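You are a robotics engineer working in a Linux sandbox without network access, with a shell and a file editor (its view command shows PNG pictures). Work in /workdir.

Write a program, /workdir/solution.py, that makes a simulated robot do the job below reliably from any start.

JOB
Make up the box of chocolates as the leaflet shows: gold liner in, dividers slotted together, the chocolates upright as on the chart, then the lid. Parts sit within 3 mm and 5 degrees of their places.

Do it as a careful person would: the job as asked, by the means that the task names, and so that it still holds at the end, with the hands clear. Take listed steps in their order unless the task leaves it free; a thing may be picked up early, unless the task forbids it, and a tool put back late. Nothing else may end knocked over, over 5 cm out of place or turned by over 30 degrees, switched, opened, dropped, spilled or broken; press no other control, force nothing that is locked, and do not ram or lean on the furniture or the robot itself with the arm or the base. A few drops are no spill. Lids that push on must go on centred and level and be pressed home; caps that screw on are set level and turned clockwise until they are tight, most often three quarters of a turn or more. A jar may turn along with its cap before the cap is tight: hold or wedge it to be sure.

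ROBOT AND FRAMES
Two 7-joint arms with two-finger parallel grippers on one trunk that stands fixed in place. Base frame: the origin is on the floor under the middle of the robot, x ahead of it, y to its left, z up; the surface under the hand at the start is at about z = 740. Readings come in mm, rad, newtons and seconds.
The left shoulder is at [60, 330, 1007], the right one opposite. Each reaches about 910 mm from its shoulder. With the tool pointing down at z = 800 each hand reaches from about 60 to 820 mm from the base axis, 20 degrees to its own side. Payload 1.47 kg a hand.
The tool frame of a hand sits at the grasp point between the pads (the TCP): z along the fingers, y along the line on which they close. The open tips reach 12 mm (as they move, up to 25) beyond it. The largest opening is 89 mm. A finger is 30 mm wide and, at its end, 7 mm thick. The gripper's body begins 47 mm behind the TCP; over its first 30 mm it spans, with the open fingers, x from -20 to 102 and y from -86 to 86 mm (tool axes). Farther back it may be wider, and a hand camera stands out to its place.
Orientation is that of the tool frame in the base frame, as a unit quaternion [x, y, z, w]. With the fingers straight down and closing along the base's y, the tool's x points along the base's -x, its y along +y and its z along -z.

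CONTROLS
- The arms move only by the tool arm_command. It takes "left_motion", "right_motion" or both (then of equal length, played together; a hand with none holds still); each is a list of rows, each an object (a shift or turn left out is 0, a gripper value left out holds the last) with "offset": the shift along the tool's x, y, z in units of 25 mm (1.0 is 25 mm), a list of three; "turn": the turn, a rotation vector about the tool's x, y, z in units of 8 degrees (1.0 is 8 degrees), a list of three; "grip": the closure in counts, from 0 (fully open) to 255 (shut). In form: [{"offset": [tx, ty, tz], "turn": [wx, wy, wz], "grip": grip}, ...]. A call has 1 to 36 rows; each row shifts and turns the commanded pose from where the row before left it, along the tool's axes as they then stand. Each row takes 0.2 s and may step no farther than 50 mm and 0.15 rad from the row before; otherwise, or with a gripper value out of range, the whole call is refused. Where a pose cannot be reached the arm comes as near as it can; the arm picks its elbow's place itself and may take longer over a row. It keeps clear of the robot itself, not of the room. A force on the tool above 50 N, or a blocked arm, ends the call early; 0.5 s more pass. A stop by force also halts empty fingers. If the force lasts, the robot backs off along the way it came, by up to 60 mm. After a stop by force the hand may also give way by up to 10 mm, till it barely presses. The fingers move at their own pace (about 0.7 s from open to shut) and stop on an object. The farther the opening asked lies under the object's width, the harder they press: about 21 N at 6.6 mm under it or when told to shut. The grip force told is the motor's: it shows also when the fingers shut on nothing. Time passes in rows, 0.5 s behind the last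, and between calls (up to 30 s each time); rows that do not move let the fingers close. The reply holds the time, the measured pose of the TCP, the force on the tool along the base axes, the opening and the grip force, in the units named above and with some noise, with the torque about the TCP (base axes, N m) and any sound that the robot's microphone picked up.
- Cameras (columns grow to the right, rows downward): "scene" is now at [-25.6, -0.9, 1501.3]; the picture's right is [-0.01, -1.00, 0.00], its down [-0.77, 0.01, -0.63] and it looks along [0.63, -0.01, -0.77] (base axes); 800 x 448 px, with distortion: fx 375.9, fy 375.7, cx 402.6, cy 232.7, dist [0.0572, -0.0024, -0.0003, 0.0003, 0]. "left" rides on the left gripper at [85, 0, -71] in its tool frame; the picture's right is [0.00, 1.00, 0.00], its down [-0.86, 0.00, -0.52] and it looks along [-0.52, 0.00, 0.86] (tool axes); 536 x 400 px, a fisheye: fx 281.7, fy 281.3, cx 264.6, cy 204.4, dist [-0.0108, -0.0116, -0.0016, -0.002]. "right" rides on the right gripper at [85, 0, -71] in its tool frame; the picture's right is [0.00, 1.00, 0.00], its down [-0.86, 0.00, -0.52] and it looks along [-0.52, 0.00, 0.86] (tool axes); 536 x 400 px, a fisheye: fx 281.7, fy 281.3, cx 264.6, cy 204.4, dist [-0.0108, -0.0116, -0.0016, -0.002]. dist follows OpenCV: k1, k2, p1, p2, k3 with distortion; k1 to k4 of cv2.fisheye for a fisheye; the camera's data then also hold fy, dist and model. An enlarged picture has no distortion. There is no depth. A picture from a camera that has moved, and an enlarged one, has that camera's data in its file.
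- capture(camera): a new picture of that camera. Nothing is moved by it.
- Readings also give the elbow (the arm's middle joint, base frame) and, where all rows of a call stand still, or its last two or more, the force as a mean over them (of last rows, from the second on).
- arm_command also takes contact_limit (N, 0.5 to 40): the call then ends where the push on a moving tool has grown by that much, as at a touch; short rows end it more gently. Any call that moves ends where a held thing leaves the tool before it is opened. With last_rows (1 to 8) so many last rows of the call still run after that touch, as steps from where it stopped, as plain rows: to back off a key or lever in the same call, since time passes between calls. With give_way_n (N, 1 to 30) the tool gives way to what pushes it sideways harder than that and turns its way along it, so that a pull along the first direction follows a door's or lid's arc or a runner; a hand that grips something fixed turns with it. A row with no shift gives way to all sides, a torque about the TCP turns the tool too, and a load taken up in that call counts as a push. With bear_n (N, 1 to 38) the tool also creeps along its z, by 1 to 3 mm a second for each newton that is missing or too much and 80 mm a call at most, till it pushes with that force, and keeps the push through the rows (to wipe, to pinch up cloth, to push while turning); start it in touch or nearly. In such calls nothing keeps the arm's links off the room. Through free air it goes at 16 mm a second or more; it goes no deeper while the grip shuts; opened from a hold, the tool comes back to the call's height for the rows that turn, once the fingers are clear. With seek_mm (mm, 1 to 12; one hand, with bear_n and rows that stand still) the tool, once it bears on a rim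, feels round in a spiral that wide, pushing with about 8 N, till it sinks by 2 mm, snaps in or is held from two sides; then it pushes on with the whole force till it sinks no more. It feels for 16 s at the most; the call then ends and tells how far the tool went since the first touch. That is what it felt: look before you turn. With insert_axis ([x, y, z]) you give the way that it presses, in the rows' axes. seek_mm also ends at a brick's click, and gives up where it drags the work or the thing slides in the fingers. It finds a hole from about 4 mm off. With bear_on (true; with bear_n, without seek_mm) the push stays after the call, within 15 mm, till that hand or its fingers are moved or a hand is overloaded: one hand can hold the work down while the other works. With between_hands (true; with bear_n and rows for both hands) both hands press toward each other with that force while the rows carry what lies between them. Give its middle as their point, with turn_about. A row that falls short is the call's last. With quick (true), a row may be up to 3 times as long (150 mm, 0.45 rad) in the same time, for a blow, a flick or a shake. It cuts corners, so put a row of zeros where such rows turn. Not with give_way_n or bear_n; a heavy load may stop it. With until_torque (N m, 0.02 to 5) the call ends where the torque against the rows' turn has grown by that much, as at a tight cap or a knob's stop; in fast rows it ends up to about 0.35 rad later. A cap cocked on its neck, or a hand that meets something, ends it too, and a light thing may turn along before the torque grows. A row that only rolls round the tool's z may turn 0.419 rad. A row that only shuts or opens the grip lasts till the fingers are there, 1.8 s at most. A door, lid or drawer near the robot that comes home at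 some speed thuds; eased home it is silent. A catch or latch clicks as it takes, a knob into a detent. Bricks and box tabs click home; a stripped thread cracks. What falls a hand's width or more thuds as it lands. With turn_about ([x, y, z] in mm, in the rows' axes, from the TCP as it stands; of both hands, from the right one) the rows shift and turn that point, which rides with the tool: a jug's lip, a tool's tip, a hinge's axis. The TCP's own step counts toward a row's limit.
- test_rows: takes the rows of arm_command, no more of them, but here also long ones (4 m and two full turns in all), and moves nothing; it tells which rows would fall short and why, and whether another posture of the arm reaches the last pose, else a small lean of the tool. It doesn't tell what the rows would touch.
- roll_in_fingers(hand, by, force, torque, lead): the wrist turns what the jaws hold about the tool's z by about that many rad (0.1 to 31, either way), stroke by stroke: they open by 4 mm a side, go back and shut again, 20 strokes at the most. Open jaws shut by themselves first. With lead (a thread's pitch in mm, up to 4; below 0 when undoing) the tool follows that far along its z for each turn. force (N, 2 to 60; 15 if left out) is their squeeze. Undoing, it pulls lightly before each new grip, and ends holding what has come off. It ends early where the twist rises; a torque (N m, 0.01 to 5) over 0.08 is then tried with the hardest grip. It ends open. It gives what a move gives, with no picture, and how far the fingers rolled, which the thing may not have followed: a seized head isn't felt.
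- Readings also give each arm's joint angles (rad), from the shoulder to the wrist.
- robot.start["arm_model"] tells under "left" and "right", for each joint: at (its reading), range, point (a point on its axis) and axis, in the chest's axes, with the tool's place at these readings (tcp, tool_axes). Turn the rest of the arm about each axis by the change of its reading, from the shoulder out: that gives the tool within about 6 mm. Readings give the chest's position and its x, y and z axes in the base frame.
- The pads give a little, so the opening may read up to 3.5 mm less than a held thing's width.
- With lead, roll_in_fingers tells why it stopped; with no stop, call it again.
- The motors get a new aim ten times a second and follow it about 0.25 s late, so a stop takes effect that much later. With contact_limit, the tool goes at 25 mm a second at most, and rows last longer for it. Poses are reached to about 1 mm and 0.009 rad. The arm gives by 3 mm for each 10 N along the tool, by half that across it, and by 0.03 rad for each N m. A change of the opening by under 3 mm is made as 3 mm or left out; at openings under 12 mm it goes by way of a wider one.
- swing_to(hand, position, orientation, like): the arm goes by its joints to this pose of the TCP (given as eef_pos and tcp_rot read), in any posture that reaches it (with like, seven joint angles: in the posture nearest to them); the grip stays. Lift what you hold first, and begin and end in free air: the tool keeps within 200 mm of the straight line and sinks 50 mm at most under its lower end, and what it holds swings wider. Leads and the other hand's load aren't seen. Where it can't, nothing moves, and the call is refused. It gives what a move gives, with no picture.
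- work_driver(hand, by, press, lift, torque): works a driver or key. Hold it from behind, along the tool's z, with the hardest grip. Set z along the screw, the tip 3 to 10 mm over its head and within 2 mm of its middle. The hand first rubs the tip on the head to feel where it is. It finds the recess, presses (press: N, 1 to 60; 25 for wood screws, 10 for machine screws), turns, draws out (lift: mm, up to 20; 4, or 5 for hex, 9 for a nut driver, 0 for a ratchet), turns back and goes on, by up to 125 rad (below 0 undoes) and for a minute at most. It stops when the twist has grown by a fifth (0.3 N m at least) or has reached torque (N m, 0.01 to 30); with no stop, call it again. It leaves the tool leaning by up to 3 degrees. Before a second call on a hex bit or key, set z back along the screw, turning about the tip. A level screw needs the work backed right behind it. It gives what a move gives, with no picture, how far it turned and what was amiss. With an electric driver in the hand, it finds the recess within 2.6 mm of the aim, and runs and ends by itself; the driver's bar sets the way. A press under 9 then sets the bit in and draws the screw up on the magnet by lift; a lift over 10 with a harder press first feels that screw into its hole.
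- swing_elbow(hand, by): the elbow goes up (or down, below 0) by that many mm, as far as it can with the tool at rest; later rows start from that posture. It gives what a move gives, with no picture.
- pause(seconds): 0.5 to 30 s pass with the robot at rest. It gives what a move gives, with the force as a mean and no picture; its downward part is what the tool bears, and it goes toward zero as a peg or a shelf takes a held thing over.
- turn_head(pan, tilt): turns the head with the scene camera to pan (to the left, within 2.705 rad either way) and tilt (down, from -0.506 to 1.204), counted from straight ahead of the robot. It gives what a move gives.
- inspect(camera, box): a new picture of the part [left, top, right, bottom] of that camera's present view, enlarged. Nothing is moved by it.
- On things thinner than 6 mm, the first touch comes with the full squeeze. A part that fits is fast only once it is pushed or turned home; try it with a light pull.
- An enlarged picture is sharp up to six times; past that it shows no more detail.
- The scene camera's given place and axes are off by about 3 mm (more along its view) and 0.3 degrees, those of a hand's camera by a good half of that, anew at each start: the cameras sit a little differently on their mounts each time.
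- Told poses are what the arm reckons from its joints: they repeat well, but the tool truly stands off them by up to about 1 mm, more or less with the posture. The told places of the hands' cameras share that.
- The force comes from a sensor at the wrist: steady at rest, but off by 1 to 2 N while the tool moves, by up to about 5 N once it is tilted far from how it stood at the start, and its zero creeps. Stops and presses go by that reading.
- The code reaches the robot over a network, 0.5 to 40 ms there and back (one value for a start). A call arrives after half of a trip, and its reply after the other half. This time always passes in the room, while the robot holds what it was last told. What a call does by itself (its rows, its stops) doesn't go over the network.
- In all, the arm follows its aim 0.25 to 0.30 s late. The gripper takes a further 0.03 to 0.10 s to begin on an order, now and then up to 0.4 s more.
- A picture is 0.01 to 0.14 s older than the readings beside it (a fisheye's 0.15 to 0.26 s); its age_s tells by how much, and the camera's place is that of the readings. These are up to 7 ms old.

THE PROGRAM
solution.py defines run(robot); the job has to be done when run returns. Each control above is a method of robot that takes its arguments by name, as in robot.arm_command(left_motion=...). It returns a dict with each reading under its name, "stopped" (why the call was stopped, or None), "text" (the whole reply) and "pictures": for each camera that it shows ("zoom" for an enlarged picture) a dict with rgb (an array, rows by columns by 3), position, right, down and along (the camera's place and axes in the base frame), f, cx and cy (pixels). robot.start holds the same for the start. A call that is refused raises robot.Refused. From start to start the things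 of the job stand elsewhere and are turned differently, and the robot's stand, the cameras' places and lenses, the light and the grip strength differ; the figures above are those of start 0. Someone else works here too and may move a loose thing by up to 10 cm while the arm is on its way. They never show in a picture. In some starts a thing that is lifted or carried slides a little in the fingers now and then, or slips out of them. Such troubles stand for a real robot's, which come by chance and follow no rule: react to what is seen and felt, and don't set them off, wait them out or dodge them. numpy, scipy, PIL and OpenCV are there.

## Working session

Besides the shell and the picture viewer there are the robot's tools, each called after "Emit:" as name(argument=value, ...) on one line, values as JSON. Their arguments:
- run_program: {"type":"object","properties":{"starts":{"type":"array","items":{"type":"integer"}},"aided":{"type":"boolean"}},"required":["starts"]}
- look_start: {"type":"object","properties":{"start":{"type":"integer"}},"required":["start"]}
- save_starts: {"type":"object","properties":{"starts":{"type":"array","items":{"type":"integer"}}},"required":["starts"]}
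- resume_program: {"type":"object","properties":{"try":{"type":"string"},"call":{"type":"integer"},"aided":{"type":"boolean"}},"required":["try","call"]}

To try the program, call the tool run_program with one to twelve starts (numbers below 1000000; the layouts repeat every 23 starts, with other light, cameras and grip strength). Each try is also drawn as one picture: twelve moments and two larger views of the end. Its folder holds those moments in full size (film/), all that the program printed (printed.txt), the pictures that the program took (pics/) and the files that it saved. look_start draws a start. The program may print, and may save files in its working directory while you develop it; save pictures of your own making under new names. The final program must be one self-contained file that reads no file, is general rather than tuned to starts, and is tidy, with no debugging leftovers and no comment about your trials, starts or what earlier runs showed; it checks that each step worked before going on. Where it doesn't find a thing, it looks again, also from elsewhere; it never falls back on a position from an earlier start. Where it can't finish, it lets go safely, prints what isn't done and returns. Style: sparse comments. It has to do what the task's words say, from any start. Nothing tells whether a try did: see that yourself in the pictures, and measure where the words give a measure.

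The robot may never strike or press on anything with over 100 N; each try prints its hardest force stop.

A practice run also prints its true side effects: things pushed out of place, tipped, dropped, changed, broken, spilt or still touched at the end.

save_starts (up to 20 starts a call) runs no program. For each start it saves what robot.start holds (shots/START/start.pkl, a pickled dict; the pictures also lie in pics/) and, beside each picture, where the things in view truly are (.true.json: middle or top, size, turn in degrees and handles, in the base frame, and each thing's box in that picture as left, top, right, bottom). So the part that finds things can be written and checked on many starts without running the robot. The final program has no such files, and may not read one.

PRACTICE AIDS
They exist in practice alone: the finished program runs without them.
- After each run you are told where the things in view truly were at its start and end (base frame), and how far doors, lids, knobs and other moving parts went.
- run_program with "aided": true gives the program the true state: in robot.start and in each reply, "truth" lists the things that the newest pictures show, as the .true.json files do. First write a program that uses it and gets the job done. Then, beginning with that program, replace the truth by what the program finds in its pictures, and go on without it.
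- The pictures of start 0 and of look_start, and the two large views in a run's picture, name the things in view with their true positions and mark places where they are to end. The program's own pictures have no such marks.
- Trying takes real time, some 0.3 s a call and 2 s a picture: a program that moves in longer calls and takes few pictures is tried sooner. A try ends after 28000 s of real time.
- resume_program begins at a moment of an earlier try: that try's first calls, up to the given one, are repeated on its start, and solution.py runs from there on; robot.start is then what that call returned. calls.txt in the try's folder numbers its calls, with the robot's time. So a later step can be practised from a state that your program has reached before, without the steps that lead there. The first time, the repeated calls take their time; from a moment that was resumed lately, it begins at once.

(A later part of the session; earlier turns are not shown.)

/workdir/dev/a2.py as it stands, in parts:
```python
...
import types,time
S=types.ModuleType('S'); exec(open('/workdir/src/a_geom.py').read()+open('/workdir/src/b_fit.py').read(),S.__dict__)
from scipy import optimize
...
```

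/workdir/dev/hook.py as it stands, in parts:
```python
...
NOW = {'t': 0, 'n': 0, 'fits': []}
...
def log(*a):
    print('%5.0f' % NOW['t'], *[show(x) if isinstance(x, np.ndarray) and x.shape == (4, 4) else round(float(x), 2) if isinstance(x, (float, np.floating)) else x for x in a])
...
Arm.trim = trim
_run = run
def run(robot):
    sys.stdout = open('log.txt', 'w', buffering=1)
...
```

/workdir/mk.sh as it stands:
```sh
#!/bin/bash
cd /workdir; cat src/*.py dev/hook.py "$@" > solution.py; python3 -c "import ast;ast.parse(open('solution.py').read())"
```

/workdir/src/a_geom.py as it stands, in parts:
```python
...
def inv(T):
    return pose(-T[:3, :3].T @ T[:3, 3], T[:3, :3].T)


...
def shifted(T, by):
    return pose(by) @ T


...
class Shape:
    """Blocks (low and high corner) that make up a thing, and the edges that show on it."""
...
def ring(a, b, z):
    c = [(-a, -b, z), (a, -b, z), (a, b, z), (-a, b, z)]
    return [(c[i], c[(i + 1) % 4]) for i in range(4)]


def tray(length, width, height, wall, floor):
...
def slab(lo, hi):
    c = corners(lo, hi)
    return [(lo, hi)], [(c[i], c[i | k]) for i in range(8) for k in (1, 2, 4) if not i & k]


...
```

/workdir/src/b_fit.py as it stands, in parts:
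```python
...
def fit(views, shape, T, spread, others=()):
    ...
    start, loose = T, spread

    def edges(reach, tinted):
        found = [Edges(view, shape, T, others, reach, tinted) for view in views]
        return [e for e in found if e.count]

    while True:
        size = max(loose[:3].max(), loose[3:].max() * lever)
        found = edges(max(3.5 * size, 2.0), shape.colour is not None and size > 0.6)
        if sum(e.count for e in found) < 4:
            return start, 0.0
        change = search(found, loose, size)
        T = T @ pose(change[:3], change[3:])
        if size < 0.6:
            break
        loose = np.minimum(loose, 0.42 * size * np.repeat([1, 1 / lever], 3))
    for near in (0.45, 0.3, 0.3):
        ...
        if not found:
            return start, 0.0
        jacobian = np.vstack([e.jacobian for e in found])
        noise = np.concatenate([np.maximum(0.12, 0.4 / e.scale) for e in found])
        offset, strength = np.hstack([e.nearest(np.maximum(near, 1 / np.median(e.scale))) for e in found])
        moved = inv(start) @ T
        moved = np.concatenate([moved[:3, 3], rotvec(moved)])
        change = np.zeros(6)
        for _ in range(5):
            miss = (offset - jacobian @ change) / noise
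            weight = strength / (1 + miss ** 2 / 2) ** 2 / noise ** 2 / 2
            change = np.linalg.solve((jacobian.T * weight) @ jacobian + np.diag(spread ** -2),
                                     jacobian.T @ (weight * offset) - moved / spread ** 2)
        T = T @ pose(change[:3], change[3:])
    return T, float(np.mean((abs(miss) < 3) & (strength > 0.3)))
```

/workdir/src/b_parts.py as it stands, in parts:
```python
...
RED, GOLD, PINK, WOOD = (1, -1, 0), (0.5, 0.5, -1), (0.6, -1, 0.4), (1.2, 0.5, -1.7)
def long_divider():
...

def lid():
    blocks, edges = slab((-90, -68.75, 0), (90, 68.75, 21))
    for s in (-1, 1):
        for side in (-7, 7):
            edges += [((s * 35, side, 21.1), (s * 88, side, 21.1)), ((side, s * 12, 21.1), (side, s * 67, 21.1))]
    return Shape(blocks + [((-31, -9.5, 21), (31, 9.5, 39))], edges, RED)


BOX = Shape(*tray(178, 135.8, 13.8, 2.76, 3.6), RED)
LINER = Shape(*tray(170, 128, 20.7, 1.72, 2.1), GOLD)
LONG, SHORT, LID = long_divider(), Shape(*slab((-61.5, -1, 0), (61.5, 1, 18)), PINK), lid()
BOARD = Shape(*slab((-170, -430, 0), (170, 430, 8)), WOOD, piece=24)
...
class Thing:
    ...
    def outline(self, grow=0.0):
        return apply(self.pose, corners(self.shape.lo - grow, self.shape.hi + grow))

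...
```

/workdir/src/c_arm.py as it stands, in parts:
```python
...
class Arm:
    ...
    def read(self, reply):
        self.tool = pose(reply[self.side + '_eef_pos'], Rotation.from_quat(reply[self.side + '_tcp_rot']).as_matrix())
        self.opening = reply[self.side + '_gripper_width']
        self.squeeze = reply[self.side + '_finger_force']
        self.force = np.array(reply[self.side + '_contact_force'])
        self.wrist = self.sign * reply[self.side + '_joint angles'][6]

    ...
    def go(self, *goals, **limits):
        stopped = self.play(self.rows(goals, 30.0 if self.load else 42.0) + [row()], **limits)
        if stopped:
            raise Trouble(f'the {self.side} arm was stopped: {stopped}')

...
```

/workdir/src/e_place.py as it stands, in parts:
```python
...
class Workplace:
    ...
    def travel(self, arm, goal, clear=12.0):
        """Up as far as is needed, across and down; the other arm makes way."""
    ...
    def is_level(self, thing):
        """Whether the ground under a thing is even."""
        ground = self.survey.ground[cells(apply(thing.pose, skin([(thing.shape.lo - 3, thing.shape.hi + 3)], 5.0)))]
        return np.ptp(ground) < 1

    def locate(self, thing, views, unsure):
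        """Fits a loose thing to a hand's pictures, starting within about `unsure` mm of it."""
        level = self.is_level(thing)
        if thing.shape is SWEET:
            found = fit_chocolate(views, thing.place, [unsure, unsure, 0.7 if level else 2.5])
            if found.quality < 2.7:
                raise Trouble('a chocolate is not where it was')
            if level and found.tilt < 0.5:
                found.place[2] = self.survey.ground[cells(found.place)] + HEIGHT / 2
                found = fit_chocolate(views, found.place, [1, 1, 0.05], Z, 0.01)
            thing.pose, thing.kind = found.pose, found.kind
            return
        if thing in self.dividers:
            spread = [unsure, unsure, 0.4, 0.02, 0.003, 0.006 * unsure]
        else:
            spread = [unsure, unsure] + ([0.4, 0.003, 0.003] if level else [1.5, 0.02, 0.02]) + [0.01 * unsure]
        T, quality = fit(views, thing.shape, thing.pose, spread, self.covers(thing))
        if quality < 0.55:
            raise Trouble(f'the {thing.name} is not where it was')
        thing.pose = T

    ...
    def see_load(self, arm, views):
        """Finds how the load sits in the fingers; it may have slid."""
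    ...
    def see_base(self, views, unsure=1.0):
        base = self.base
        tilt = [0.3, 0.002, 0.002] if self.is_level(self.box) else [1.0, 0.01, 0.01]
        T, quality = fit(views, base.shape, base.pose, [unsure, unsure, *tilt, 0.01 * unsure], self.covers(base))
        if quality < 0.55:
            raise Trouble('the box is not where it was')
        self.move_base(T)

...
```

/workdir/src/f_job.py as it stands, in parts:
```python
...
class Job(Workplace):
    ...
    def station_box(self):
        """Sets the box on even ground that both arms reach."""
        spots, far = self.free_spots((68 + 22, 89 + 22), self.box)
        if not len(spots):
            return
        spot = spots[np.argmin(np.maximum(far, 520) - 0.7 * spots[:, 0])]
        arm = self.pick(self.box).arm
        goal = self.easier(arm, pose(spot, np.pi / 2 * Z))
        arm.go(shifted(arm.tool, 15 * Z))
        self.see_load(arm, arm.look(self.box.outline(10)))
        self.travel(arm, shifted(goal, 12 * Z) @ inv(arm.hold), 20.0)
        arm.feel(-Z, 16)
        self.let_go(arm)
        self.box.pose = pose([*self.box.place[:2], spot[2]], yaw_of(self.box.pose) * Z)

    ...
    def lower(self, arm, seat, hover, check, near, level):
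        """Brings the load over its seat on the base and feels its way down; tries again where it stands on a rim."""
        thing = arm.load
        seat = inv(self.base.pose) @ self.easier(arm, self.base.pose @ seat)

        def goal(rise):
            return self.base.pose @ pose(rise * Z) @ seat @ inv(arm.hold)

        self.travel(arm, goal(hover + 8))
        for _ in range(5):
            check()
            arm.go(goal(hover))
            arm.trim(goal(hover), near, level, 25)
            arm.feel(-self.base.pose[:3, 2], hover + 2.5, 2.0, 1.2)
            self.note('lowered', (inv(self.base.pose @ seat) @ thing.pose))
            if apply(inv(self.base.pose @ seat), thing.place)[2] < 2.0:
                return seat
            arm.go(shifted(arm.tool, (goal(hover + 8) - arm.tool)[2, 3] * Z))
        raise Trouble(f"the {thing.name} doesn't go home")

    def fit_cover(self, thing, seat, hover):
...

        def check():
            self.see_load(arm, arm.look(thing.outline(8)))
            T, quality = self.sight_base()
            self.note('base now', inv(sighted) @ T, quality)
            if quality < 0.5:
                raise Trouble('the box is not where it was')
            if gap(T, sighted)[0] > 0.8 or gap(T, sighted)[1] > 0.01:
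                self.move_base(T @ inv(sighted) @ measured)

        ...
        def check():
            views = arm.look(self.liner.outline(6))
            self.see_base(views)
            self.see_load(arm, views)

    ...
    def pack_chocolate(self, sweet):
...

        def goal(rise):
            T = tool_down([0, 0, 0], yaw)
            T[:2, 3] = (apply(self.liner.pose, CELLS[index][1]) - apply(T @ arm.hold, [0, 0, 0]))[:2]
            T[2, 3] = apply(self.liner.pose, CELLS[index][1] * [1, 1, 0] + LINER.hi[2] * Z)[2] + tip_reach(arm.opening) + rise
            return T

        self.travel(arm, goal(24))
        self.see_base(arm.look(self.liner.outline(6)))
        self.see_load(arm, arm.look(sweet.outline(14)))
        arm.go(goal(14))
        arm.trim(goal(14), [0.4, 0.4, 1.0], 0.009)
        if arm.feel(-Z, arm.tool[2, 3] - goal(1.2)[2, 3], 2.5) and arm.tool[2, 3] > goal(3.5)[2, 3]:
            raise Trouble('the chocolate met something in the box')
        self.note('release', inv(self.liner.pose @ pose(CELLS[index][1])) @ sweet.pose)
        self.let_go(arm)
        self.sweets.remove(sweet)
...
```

```bash
cd /workdir; python3 - <<'E'
p='src/b_parts.py'; s=open(p).read()
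s=s.replace('''def lid():''','''def liner():
    blocks, edges = tray(170, 128, 20.7, 1.72, 2.1)
    for x in (-80.8, 80.8):
        for y in (-23.5, -18.5, 18.5, 23.5):
            blocks.append(((x - 2.5, y - 1, 0), (x + 2.5, y + 1, 18)))
            edges += [np.add(edge, (x, y, 0)) for edge in ring(2.5, 1, 18)]
    return Shape(blocks, edges, GOLD)


def lid():''')
s=s.replace('''BOX = Shape(*tray(178, 135.8, 13.8, 2.76, 3.6), RED)
LINER = Shape(*tray(170, 128, 20.7, 1.72, 2.1), GOLD)
LONG, SHORT, LID = long_divider(), Shape(*slab((-61.5, -1, 0), (61.5, 1, 18)), PINK), lid()''','''BOX, LINER, LID = Shape(*tray(178, 135.8, 13.8, 2.76, 3.6), RED), liner(), lid()
LONG, SHORT = long_divider(), Shape(*slab((-61.5, -1, 0), (61.5, 1, 18)), PINK)''')
open(p,'w').write(s)
p='src/b_fit.py'; s=open(p).read()
s=s.replace("shape.colour is not None and size > 0.6)","shape.colour is not None and size > 2)")
open(p,'w').write(s)
p='src/e_place.py'; s=open(p).read()
s=s.replace("tilt = [0.3, 0.002, 0.002] if self.is_level(self.box) else [1.0, 0.01, 0.01]","tilt = [min(unsure, 1.0), 0.002, 0.002] if self.is_level(self.box) else [1.0, 0.01, 0.01]")
s=s.replace("([0.4, 0.003, 0.003] if level","([1.0, 0.003, 0.003] if level")
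s=s.replace("spread = [unsure, unsure, 0.4, 0.02,","spread = [unsure, unsure, 0.8, 0.02,")
open(p,'w').write(s)
p='src/f_job.py'; s=open(p).read()
s=s.replace("spot = spots[np.argmin(np.maximum(far, 520) - 0.7 * spots[:, 0])]","spot = spots[np.argmin(far + 2 * np.maximum(450 - spots[:, 0], 0))]")
s=s.replace('''        self.travel(arm, goal(hover + 8))
        for _ in range(5):
            check()
            arm.go(goal(hover))
''','''        for _ in range(5):
            self.travel(arm, goal(hover + (36 if thing in self.dividers else 8)))
            check(1.3)
            arm.go(goal(hover))
            if thing in self.dividers:
                check(0.3)
''')
s=s.replace('''            arm.go(shifted(arm.tool, (goal(hover + 8) - arm.tool)[2, 3] * Z))
''','''            arm.go(shifted(arm.tool, (goal(hover + 8) - arm.tool)[2, 3] * Z))
''')
s=s.replace('''        def check():
            self.see_load(arm, arm.look(thing.outline(8)))''','''        def check(unsure):
            self.see_load(arm, arm.look(thing.outline(8)))''')
s=s.replace('''        def check():
            views = arm.look(self.liner.outline(6))
            self.see_base(views)''','''        def check(unsure):
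            views = arm.look(self.liner.outline(6))
            self.see_base(views, unsure)''')
s=s.replace("self.see_base(arm.look(self.liner.outline(6)))","self.see_base(arm.look(self.liner.outline(6)), 1.0)")
open(p,'w').write(s)
p='dev/hook.py'; s=open(p).read()
s=s.replace("_run = run\n",'''_look = Arm.look
def look(self, points):
    before = self.tool; r = _look(self, points)
    if NOW.get('v'): log('      look', inv(before) @ r[0].tool, inv(before) @ r[-1].tool, len(r))
    return r
Arm.look = look
NOW['v'] = 1
_run = run
''')
open(p,'w').write(s)
E
./mk.sh
```

```text
(no output)
```

Emit:
run_program(starts=[101,102,103])

```text
start 101: the program ran to its end; ended at 267 s after 197 calls; force stops 0; side effects: cb long is still touched; picture: runs/022_start101/film.png
truly, at the start (base frame, mm): red box bottom middle [570.0, 50.0, 754.0], turned -6.0 degrees; gold liner middle [837.0, 230.0, 758.0], turned -90.0 degrees; long divider middle [720.0, -280.0, 762.0], turned -90.0 degrees; long divider middle [750.0, -280.0, 762.0], turned -90.0 degrees; short divider middle [630.0, -280.0, 762.0], turned -90.0 degrees; short divider middle [660.0, -280.0, 762.0], turned -90.0 degrees; short divider middle [690.0, -280.0, 762.0], turned -90.0 degrees; raspberry chocolate middle [499.0, 174.0, 750.0], turned 54.0 degrees; white chocolate middle [602.0, 313.0, 758.0], turned 10.0 degrees; green tea chocolate middle [601.0, 206.0, 758.0], turned 18.0 degrees; dark chocolate middle [660.0, 375.0, 758.0], turned -90.0 degrees; gold foil chocolate middle [597.0, 153.0, 758.0], turned 91.0 degrees; strawberry chocolate middle [504.0, 274.0, 750.0], turned -36.0 degrees; strawberry chocolate middle [717.0, 334.0, 758.0], turned 164.0 degrees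; gold foil chocolate middle [895.0, -80.0, 760.0], turned 170.0 degrees; dark chocolate middle [845.0, 373.0, 758.0], turned 126.0 degrees
truly, at the end (base frame, mm): red box bottom middle [452.0, 0.0, 746.0], turned -90.0 degrees; gold liner middle [451.0, -1.0, 753.0], turned -90.0 degrees; long divider middle [472.0, -1.0, 755.0], turned -90.0 degrees; long divider middle [429.0, -9.0, 783.0], turned -90.0 degrees; short divider middle [629.0, -280.0, 762.0], turned -90.0 degrees; short divider middle [658.0, -280.0, 762.0], turned -90.0 degrees; short divider middle [688.0, -280.0, 762.0], turned -90.0 degrees; raspberry chocolate middle [499.0, 174.0, 750.0], turned 54.0 degrees; white chocolate middle [602.0, 313.0, 758.0], turned 10.0 degrees; green tea chocolate middle [601.0, 206.0, 758.0], turned 18.0 degrees; dark chocolate middle [660.0, 375.0, 758.0], turned -90.0 degrees; gold foil chocolate middle [597.0, 153.0, 758.0], turned 91.0 degrees; strawberry chocolate middle [504.0, 274.0, 750.0], turned -36.0 degrees; strawberry chocolate middle [717.0, 334.0, 758.0], turned 164.0 degrees; gold foil chocolate middle [895.0, -80.0, 760.0], turned 170.0 degrees; dark chocolate middle [845.0, 373.0, 758.0], turned 126.0 degrees

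start 102: the program ran to its end; ended at 181 s after 132 calls; force stops 0; side effects: cb long is still touched; picture: runs/022_start102/film.png
truly, at the start (base frame, mm): red box bottom middle [565.0, 18.0, 754.0], turned 28.0 degrees; gold liner middle [806.0, 326.0, 758.0], turned 6.0 degrees; long divider middle [620.0, -230.0, 762.0], turned -90.0 degrees; long divider middle [650.0, -230.0, 762.0], turned -90.0 degrees; short divider middle [530.0, -230.0, 762.0], turned -90.0 degrees; short divider middle [560.0, -230.0, 762.0], turned -90.0 degrees; short divider middle [590.0, -230.0, 762.0], turned -90.0 degrees; raspberry chocolate middle [519.0, 206.0, 758.0], turned -64.0 degrees; white chocolate middle [337.0, 321.0, 750.0], turned -169.0 degrees; green tea chocolate middle [486.0, 150.0, 758.0], turned -2.0 degrees; dark chocolate middle [560.0, 425.0, 758.0], turned -90.0 degrees; gold foil chocolate middle [367.0, 104.0, 750.0], turned -160.0 degrees; strawberry chocolate middle [622.0, 329.0, 758.0], turned -112.0 degrees; strawberry chocolate middle [509.0, 316.0, 758.0], turned -147.0 degrees; gold foil chocolate middle [721.0, 158.0, 758.0], turned -96.0 degrees; dark chocolate middle [665.0, 393.0, 758.0], turned 175.0 degrees
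truly, at the end (base frame, mm): red box bottom middle [565.0, 3.0, 754.0], turned 89.0 degrees; gold liner middle [564.0, 3.0, 761.0], turned 89.0 degrees; long divider middle [588.0, 2.0, 819.0], turned -89.0 degrees; long divider middle [649.0, -229.0, 762.0], turned -90.0 degrees; short divider middle [529.0, -230.0, 762.0], turned -90.0 degrees; short divider middle [559.0, -230.0, 762.0], turned -90.0 degrees; short divider middle [589.0, -230.0, 762.0], turned -90.0 degrees; raspberry chocolate middle [519.0, 206.0, 758.0], turned -64.0 degrees; white chocolate middle [337.0, 321.0, 750.0], turned -169.0 degrees; green tea chocolate middle [486.0, 150.0, 758.0], turned -2.0 degrees; dark chocolate middle [560.0, 425.0, 758.0], turned -90.0 degrees; gold foil chocolate middle [367.0, 104.0, 750.0], turned -160.0 degrees; strawberry chocolate middle [622.0, 329.0, 758.0], turned -112.0 degrees; strawberry chocolate middle [509.0, 316.0, 758.0], turned -147.0 degrees; gold foil chocolate middle [721.0, 158.0, 758.0], turned -96.0 degrees; dark chocolate middle [665.0, 393.0, 758.0], turned 175.0 degrees

start 103: the program ran to its end; ended at 211 s after 154 calls; force stops 0; side effects: cb long is still touched; picture: runs/022_start103/film.png
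truly, at the start (base frame, mm): red box bottom middle [640.0, 63.0, 755.0], turned -104.0 degrees; gold liner middle [787.0, 330.0, 758.0], turned -90.0 degrees; long divider middle [670.0, -180.0, 762.0], turned -90.0 degrees; long divider middle [700.0, -180.0, 762.0], turned -90.0 degrees; short divider middle [580.0, -180.0, 762.0], turned -90.0 degrees; short divider middle [610.0, -180.0, 762.0], turned -90.0 degrees; short divider middle [640.0, -180.0, 762.0], turned -90.0 degrees; raspberry chocolate middle [610.0, 263.0, 758.0], turned -90.0 degrees; white chocolate middle [558.0, 352.0, 758.0], turned 139.0 degrees; green tea chocolate middle [434.0, 180.0, 750.0], turned -90.0 degrees; dark chocolate middle [580.0, 496.0, 758.0], turned -30.0 degrees; gold foil chocolate middle [469.0, 124.0, 750.0], turned 166.0 degrees; strawberry chocolate middle [609.0, 417.0, 758.0], turned -156.0 degrees; strawberry chocolate middle [610.0, 350.0, 758.0], turned -122.0 degrees; gold foil chocolate middle [806.0, 141.0, 760.0], turned 106.0 degrees; dark chocolate middle [780.0, 494.0, 758.0], turned 89.0 degrees
truly, at the end (base frame, mm): red box bottom middle [436.0, -4.0, 746.0], turned -90.0 degrees; gold liner middle [436.0, -4.0, 753.0], turned 90.0 degrees; long divider middle [416.0, -8.0, 780.0], turned -89.0 degrees; long divider middle [700.0, -180.0, 762.0], turned -90.0 degrees; short divider middle [580.0, -180.0, 762.0], turned -90.0 degrees; short divider middle [610.0, -180.0, 762.0], turned -90.0 degrees; short divider middle [640.0, -180.0, 762.0], turned -90.0 degrees; raspberry chocolate middle [610.0, 263.0, 758.0], turned -90.0 degrees; white chocolate middle [558.0, 352.0, 758.0], turned 139.0 degrees; green tea chocolate middle [434.0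, 180.0, 750.0], turned -90.0 degrees; dark chocolate middle [580.0, 496.0, 758.0], turned -30.0 degrees; gold foil chocolate middle [469.0, 124.0, 750.0], turned 166.0 degrees; strawberry chocolate middle [609.0, 417.0, 758.0], turned -156.0 degrees; strawberry chocolate middle [610.0, 350.0, 758.0], turned -122.0 degrees; gold foil chocolate middle [806.0, 141.0, 760.0], turned 106.0 degrees; dark chocolate middle [780.0, 494.0, 758.0], turned 89.0 degrees
```

```bash
cd /workdir; for s in 101 103; do sed -n '/fit_divider/,$p' runs/022_start$s/log.txt | cut -c1-200 | grep -v '^ *File\|^    [ ~^a-z]*[~^]' | head -90; done; tail -20 runs/022_start102/log.txt | cut -c1-200
```

```text
  105 fit_divider long divider [ 720.71 -283.56  752.9 ]
  113       look [-0.76 -0.54  0.13] [-0.12 -0.08 -0.01] [-0.76 -0.54  0.13] [-0.12 -0.08 -0.01] 1
  113    fit #15 locate LONG [-3.44 -1.23  0.03] [-0.52  0.01 -0.03] q 1.0
  116       look [-0.78 -0.52  0.11] [-0.12 -0.09 -0.06] [-0.78 -0.52  0.11] [-0.12 -0.09 -0.06] 1
  116    fit #16 locate LONG [ 0.68  0.35 -0.3 ] [-0.04  0.01 -0.1 ] q 1.0
  116    fit #17 locate LONG [ 0.03 -0.21 -0.28] [-0.31 -0.02  0.  ] q 0.96
  127   picked right w 2.0 N 24.6 split [ 0.    0.02 -0.    1.49] stretch 590 turn None
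  131       look [-1.11 -0.54 -0.07] [-0.08 -0.04 -0.11] [-1.11 -0.54 -0.07] [-0.08 -0.04 -0.11] 1
  131    fit #18 see_base LINER [ 0.55  0.2  -0.34] [0.01 0.   0.2 ] q 0.98
  131    fit #19 see_load LONG [-0.3  -0.39  0.02] [0.01 0.01 0.05] q 0.9
  131    fit #20 see_load LONG [-0.3  -0.43  0.07] [-0.01  0.05  0.03] q 0.85
  132       look [-0.83 -0.66 -0.13] [-0.1  -0.06 -0.06] [-0.82 -0.65 -0.12] [-0.1  -0.06 -0.06] 2
  132    fit #21 see_base LINER [0.56 0.35 0.33] [-0.02  0.01  0.08] q 0.97
  132    fit #22 see_load LONG [ 0.64 -0.53  0.07] [-0.01  0.01  0.07] q 1.0
  132    fit #23 see_load LONG [ 0.71 -0.58  0.51] [-0.07 -0.37  0.03] q 1.0
  149    trim True 17s [0.13 0.01 0.59] [-3.83 -1.85 -0.27]
  154    stop right stopped in row 20 (right hand): the force on the tool changed by as much as was asked; the commanded pose now  [471.7  -1.1 781. ] F [ 0.6 -0.3  0.2] w 2.0
  154   lowered [-0.48 -0.68  0.21] [-0.02  0.14  0.02]
  156 fit_divider long divider [ 750.71 -283.56  752.9 ]
  159       look [-1.14 -0.82 -0.16] [ 0.02 -0.06 -0.05] [-1.14 -0.82 -0.16] [ 0.02 -0.06 -0.05] 1
  159    fit #24 locate LONG [-3.87 -1.79  0.33] [-0.43 -0.02 -0.01] q 1.0
  162       look [-1.17 -0.78  0.2 ] [ 0.01 -0.09 -0.07] [-1.17 -0.78  0.2 ] [ 0.01 -0.09 -0.07] 1
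  162    fit #25 locate LONG [ 0.89 -0.13 -0.08] [0.09 0.02 0.01] q 0.98
  162    fit #26 locate LONG [ 0.2   0.03 -0.45] [-0.13  0.01 -0.03] q 0.96
  170   picked right w 2.0 N 25.0 split [ 0.    0.01 -0.    1.5 ] stretch 617 turn None
  174       look [-1.17 -1.08 -0.02] [-0.11 -0.1  -0.02] [-1.17 -1.08 -0.02] [-0.11 -0.1  -0.02] 1
  174    fit #27 see_base LINER [-0.46  0.93  0.3 ] [-0.06  0.01 -0.09] q 0.98
  174    fit #28 see_load LONG [-0.44 -0.59 -0.01] [ 0.03 -0.    0.13] q 0.85
  174    fit #29 see_load LONG [-1.3  -0.71  1.  ] [0.06 0.38 0.11] q 0.95
  176       look [-0.83 -0.67 -0.38] [-0.11 -0.14 -0.02] [-0.83 -0.67 -0.38] [-0.11 -0.14 -0.02] 2
  176    fit #30 see_base LINER [0.26 0.19 0.08] [-0.03  0.08  0.07] q 0.98
  176    fit #31 see_load LONG [-0.33 -0.67 -0.01] [ 0.03  0.01 -0.04] q 0.9
  176    fit #32 see_load LONG [-0.33 -0.72  0.84] [ 0.05  1.37 -0.07] q 1.0
  182    trim True 6s [-0.14  0.07  0.37] [ 0.36 -2.16 -1.4 ]
  184    stop right stopped in row 7 (right hand): the force on the tool changed by as much as was asked; the commanded pose now l [429.6  -3.2 796.4] F [0.1 0.  0.6] w 2.0
  184   lowered [-0.12  0.35 16.72] [-0.12 -0.18  0.08]
  186       look [-1.1  -0.55  0.05] [-0.13 -0.03  0.02] [-1.1  -0.55  0.05] [-0.13 -0.03  0.02] 1
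  186    fit #33 see_base LINER [-0.1  -0.33 -0.28] [-0.05 -0.01  0.01] q 0.97
  186    fit #34 see_load LONG [-0.68 -0.44 -0.03] [ 0.02 -0.02  0.04] q 0.95
  186    fit #35 see_load LONG [-1.86 -0.46  0.42] [0.03 0.4  0.01] q 0.95
  188       look [-1.15 -0.68 -0.29] [-0.09 -0.06  0.  ] [-1.15 -0.68 -0.39] [-0.09 -0.06  0.  ] 2
  188    fit #36 see_base LINER [-0.11  0.26  0.28] [-0.03  0.04  0.05] q 0.97
  188    fit #37 see_load LONG [ 0.29 -0.63  0.07] [0.01 0.04 0.08] q 0.95
  188    fit #38 see_load LONG [-0.58 -0.66 -1.69] [-0.05 -1.68  0.01] q 0.93
  201    trim True 13s [-0.09 -0.14  0.5 ] [-2.03 -1.22  0.21]
  202    stop right stopped in row 6 (right hand): the force on the tool changed by as much as was asked; the commanded pose now l [429.1  -6.2 796.3] F [ 0.4 -0.2  0.6] w 2.0
  202   lowered [-0.03  0.03 16.29] [-0.07 -0.05 -0.01]
  205       look [-1.01 -1.   -0.06] [-0.07 -0.03  0.05] [-1.01 -1.   -0.06] [-0.07 -0.03  0.05] 1
  205    fit #39 see_base LINER [ 0.21  0.13 -0.12] [-0.04 -0.01 -0.02] q 0.97
  205    fit #40 see_load LONG [ 0.12 -0.64 -0.03] [ 0.05 -0.01  0.13] q 0.85
  205    fit #41 see_load LONG [-0.7  -0.77 -0.87] [ 0.02 -0.78  0.06] q 0.95
  207       look [-1.   -0.27  0.08] [-0.13 -0.02 -0.08] [-1.   -0.27  0.08] [-0.13 -0.02 -0.08] 4
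  207    fit #42 see_base LINER [-0.26 -0.33 -0.21] [-0.03 -0.02  0.05] q 0.96
  207    fit #43 see_load LONG [ 0.91 -0.36  0.05] [0.02 0.02 0.01] q 0.96
  207    fit #44 see_load LONG [ 0.85 -0.42  0.04] [ 0.01  0.25 -0.09] q 0.96
  234    trim True 27s [ 0.13 -0.    0.  ] [-3.35 -2.27  0.16]
  236    stop right stopped in row 7 (right hand): the force on the tool changed by as much as was asked; the commanded pose now l [429.5  -8.5 797.6] F [ 0.  -0.2  0.5] w 2.0
  236   lowered [-0.18  0.42 17.21] [-0.05  0.11 -0.01]
  238       look [-0.75 -0.63  0.11] [-0.01  0.02  0.01] [-0.75 -0.63  0.11] [-0.01  0.02  0.01] 1
  238    fit #45 see_base LINER [ 0.07 -0.07 -0.21] [-0.02  0.05 -0.03] q 0.98
  238    fit #46 see_load LONG [ 0.23 -0.56 -0.03] [ 0.03 -0.01  0.09] q 0.85
  238    fit #47 see_load LONG [ 0.25 -0.64 -0.09] [ 0.07 -0.04  0.1 ] q 0.86
  240       look [-0.76 -0.45  0.29] [-0.01  0.    0.02] [-0.76 -0.44  0.29] [-0.01  0.    0.02] 4
  240    fit #48 see_base LINER [-0.18  0.11  0.12] [-0.02 -0.05  0.01] q 0.96
  240    fit #49 see_load LONG [ 0.8  -0.4   0.02] [ 0.02  0.01 -0.02] q 0.92
  240    fit #50 see_load LONG [ 0.68 -0.48  0.23] [ 0.    0.51 -0.02] q 0.96
  252    trim True 12s [ 0.05  0.01 -0.17] [ 6.73 -0.94  0.78]
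  253    stop right stopped in row 6 (right hand): the force on the tool changed by as much as was asked; the commanded pose now l [428.9  -8.8 797. ] F [ 0.1 -0.4  0.1] w 2.0
  253   lowered [-0.11 -0.06 17.01] [-0.14 -0.47 -0.04]
  256       look [-1.   -0.68  0.05] [-0.09 -0.11  0.05] [-1.   -0.68  0.05] [-0.09 -0.11  0.05] 1
  256    fit #51 see_base LINER [ 0.25 -0.19  0.14] [-0.04  0.   -0.01] q 0.94
  256    fit #52 see_load LONG [ 0.3  -0.48 -0.  ] [0.02 0.   0.09] q 0.71
  256    fit #53 see_load LONG [ 1.33 -0.51 -0.23] [ 0.05 -0.08  0.09] q 0.8
  258       look [-0.97 -0.58  0.04] [ 0.03  0.   -0.08] [-0.97 -0.58  0.04] [ 0.03  0.   -0.08] 2
  258    fit #54 see_base LINER [-0.13  0.46  0.05] [0.01 0.07 0.  ] q 0.97
  258    fit #55 see_load LONG [ 0.18 -0.59  0.06] [-0.01  0.02  0.09] q 0.8
  258    fit #56 see_load LONG [-0.01 -0.71  0.57] [ 0.02  0.75 -0.03] q 0.88
  264    trim True 6s [ 0.09 -0.39  0.32] [-0.95  3.77  0.69]
  265    stop right stopped in row 6 (right hand): the force on the tool changed by as much as was asked; the commanded pose now l [428.7  -8.8 797.4] F [ 0.1 -0.3  0.4] w 2.0
  265   lowered [-0.68  0.38 17.17] [ 0.13 -0.03 -0.04]
Traceback (most recent call last):
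<run_path>.Trouble: the long divider doesn't go home
  267 end, real 215 s
  107 fit_divider long divider [ 673.02 -184.69  753.08]
  116       look [-0.37  0.69  0.11] [-0.1   0.02  0.08] [-0.37  0.69  0.11] [-0.1   0.02  0.08] 1
  116    fit #15 locate LONG [-3.72 -2.51  0.68] [-0.3  -0.04 -0.2 ] q 1.0
  119       look [-0.47  0.65  0.32] [-0.21 -0.05  0.05] [-0.47  0.65  0.32] [-0.21 -0.05  0.05] 1
  119    fit #16 locate LONG [ 0.17  0.05 -0.  ] [0.14 0.01 0.06] q 0.98
  119    fit #17 locate LONG [-0.19 -0.07  0.19] [-0.19  0.01 -0.02] q 0.99
  126   picked right w 2.0 N 24.8 split [-0.    0.01  0.    1.33] stretch 555 turn None
  130       look [-0.57  0.84  0.32] [-0.16  0.03  0.01] [-0.57  0.84  0.32] [-0.16  0.03  0.01] 1
  130    fit #18 see_base LINER [-0.54 -1.07  1.16] [ 0.04 -0.01 -0.11] q 0.99
  130    fit #19 see_load LONG [-0.61  0.49 -0.1 ] [-0.05 -0.04 -0.13] q 0.79
  130    fit #20 see_load LONG [-0.48  0.7  -0.1 ] [-0.07 -0.33 -0.24] q 0.95
  132       look [-0.87  0.74  0.31] [-0.17  0.02  0.02] [-0.87  0.74  0.31] [-0.17  0.02  0.02] 2
  132    fit #21 see_base LINER [-0.02 -0.49  0.19] [0.02 0.   0.04] q 1.0
  132    fit #22 see_load LONG [0.83 0.61 0.01] [-0.09  0.   -0.15] q 0.97
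  132    fit #23 see_load LONG [0.11 0.6  1.23] [-0.16 -0.27 -0.14] q 0.97
  139    trim True 7s [-0.09 -0.21 -0.02] [ 0.99 -0.97 -0.89]
  141    stop right stopped in row 8 (right hand): the force on the tool changed by as much as was asked; the commanded pose now l [414.9  -5.2 795.1] F [-0.1  0.2 -0.1] w 2.0
  141   lowered [ 0.21  0.05 14.72] [-0.06 -0.06 -0.03]
  144       look [-0.35  0.74  0.37] [-0.14 -0.04  0.05] [-0.35  0.74  0.37] [-0.14 -0.04  0.05] 1
  144    fit #24 see_base LINER [ 0.23  0.79 -0.25] [0.07 0.   0.26] q 1.0
  144    fit #25 see_load LONG [ 0.26  0.69 -0.04] [-0.05 -0.01 -0.13] q 0.9
  144    fit #26 see_load LONG [0.61 0.73 0.18] [-0.07 -0.75 -0.1 ] q 0.95
  145       look [-0.81  0.5   0.07] [-0.04  0.05 -0.04] [-0.81  0.5   0.07] [-0.04  0.05 -0.04] 2
  145    fit #27 see_base LINER [ 0.36 -0.15  0.39] [ 0.04 -0.02  0.02] q 0.98
  145    fit #28 see_load LONG [0.44 0.51 0.08] [-0.02  0.02  0.01] q 1.0
  145    fit #29 see_load LONG [0.42 0.59 0.82] [-0.02 -0.47  0.08] q 1.0
  156    trim True 11s [-0.14 -0.25  0.31] [-3.51 -2.92  0.12]
  158    stop right stopped in row 3 (right hand): the force on the tool changed by as much as was asked; the commanded pose now l [415.6  -5.8 800.7] F [0.1 0.6 0.3] w 2.0
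  158   lowered [-0.42  0.09 20.69] [-0.25  0.12 -0.01]
  160       look [-0.68  0.57  0.2 ] [-0.09 -0.07  0.03] [-0.68  0.57  0.2 ] [-0.09 -0.07  0.03] 1
  160    fit #30 see_base LINER [-0.21 -0.01 -0.37] [ 0.05  0.   -0.05] q 1.0
  160    fit #31 see_load LONG [0.85 0.47 0.02] [-0.02  0.   -0.07] q 0.95
  160    fit #32 see_load LONG [1.48 0.59 0.02] [-0.05 -0.93 -0.04] q 0.9
  162       look [-0.6   0.67 -0.02] [-0.14 -0.    0.01] [-0.6   0.67 -0.02] [-0.14 -0.    0.01] 2
  162    fit #33 see_base LINER [ 0.   -0.01  0.45] [ 0.07 -0.02  0.07] q 0.99
  162    fit #34 see_load LONG [ 0.57  0.82 -0.04] [ 0.01 -0.01 -0.03] q 0.97
  162    fit #35 see_load LONG [-0.83  0.94  1.9 ] [0.05 0.27 0.11] q 0.97
  169    trim True 7s [0.07 0.21 0.3 ] [-0.64 -4.76  0.33]
  170    stop right stopped in row 3 (right hand): the force on the tool changed by as much as was asked; the commanded pose now l [415.1  -6.  800.3] F [-0.3  0.2  0.1] w 2.0
  170   lowered [ 0.18 -0.24 20.4 ] [-0.27  0.04 -0.02]
  173       look [-0.57  0.8   0.02] [-0.17 -0.07  0.05] [-0.57  0.8   0.02] [-0.17 -0.07  0.05] 1
  173    fit #36 see_base LINER [-0.14  0.17 -0.29] [ 0.04  0.02 -0.02] q 1.0
  173    fit #37 see_load LONG [ 0.41  0.57 -0.04] [-0.04 -0.01 -0.15] q 0.7
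  173    fit #38 see_load LONG [-1.01  0.7   1.22] [-0.03  1.09 -0.12] q 0.85
  175       look [-0.65  0.82  0.2 ] [-0.11 -0.04  0.03] [-0.65  0.82  0.2 ] [-0.11 -0.04  0.03] 2
  175    fit #39 see_base LINER [-0.21  0.15  0.35] [ 0.05 -0.04 -0.01] q 0.98
  175    fit #40 see_load LONG [-0.75  0.84  0.02] [-0.04 -0.01 -0.06] q 0.85
  175    fit #41 see_load LONG [-0.66  1.    0.89] [-0.02  1.08  0.07] q 0.85
  198    trim True 23s [-0.01  0.14 -0.23] [-1.83 -1.21 -1.18]
  199    stop right stopped in row 3 (right hand): the force on the tool changed by as much as was asked; the commanded pose now l [415.6  -7.6 799. ] F [-0.1  0.5  0.3] w 2.0
  199   lowered [-0.13  0.05 20.43] [-0.07 -0.06  0.23]
  202       look [-0.38  0.63  0.22] [-0.06  0.01  0.18] [-0.38  0.63  0.22] [-0.06  0.01  0.18] 1
  202    fit #42 see_base LINER [-0.06 -0.14 -0.51] [ 0.05  0.04 -0.  ] q 1.0
  202    fit #43 see_load LONG [-0.24  0.64  0.02] [-0.04  0.   -0.15] q 0.8
  202    fit #44 see_load LONG [-1.25  0.69  0.18] [-0.03 -0.04 -0.12] q 0.79
  204       look [-0.51  0.86  0.17] [-0.12 -0.01  0.05] [-0.51  0.87  0.17] [-0.12 -0.01  0.05] 4
  204    fit #45 see_base LINER [ 0.24 -0.14  0.26] [ 0.09 -0.02 -0.02] q 0.99
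  204    fit #46 see_load LONG [0.05 0.5  0.02] [-0.06  0.02 -0.17] q 0.52
  204    fit #47 see_load LONG [1.33 0.67 0.52] [-0.05  1.04 -0.15] q 0.48
  209    stop right stopped in row 3 (right hand): the force on the tool changed by as much as was asked; the commanded pose now l [415.6  -8.7 798.7] F [0.2 0.2 0.5] w 2.0
  209   lowered [-0.29  0.09 20.8 ] [-0.17 -0.06 -0.01]
Traceback (most recent call last):
<run_path>.Trouble: the long divider doesn't go home
  210 end, real 181 s
  File "solution.py", line 1434, in run
    Job(robot).work()
    ~~~~~~~~~~~~~~~^^
  File "solution.py", line 1425, in work
    self.fit_divider(divider, seat)
    ~~~~~~~~~~~~~~~~^^^^^^^^^^^^^^^
  File "solution.py", line 1489, in g
    r = f(self, *a, **k)
  File "solution.py", line 1349, in fit_divider
    seat = self.lower(arm, seat, 21.5, check, [*near[:2], 1.0], [0.007, 0.007, level])
  File "solution.py", line 1301, in lower
    check(1.3)
    ~~~~~^^^^^
  File "solution.py", line 1345, in check
    self.see_load(arm, views)
    ~~~~~~~~~~~~~^^^^^^^^^^^^
  File "solution.py", line 1227, in see_load
    raise Trouble(f"the {thing.name} doesn't show in the fingers")
<run_path>.Trouble: the long divider doesn't show in the fingers
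  181 end, real 157 s
```

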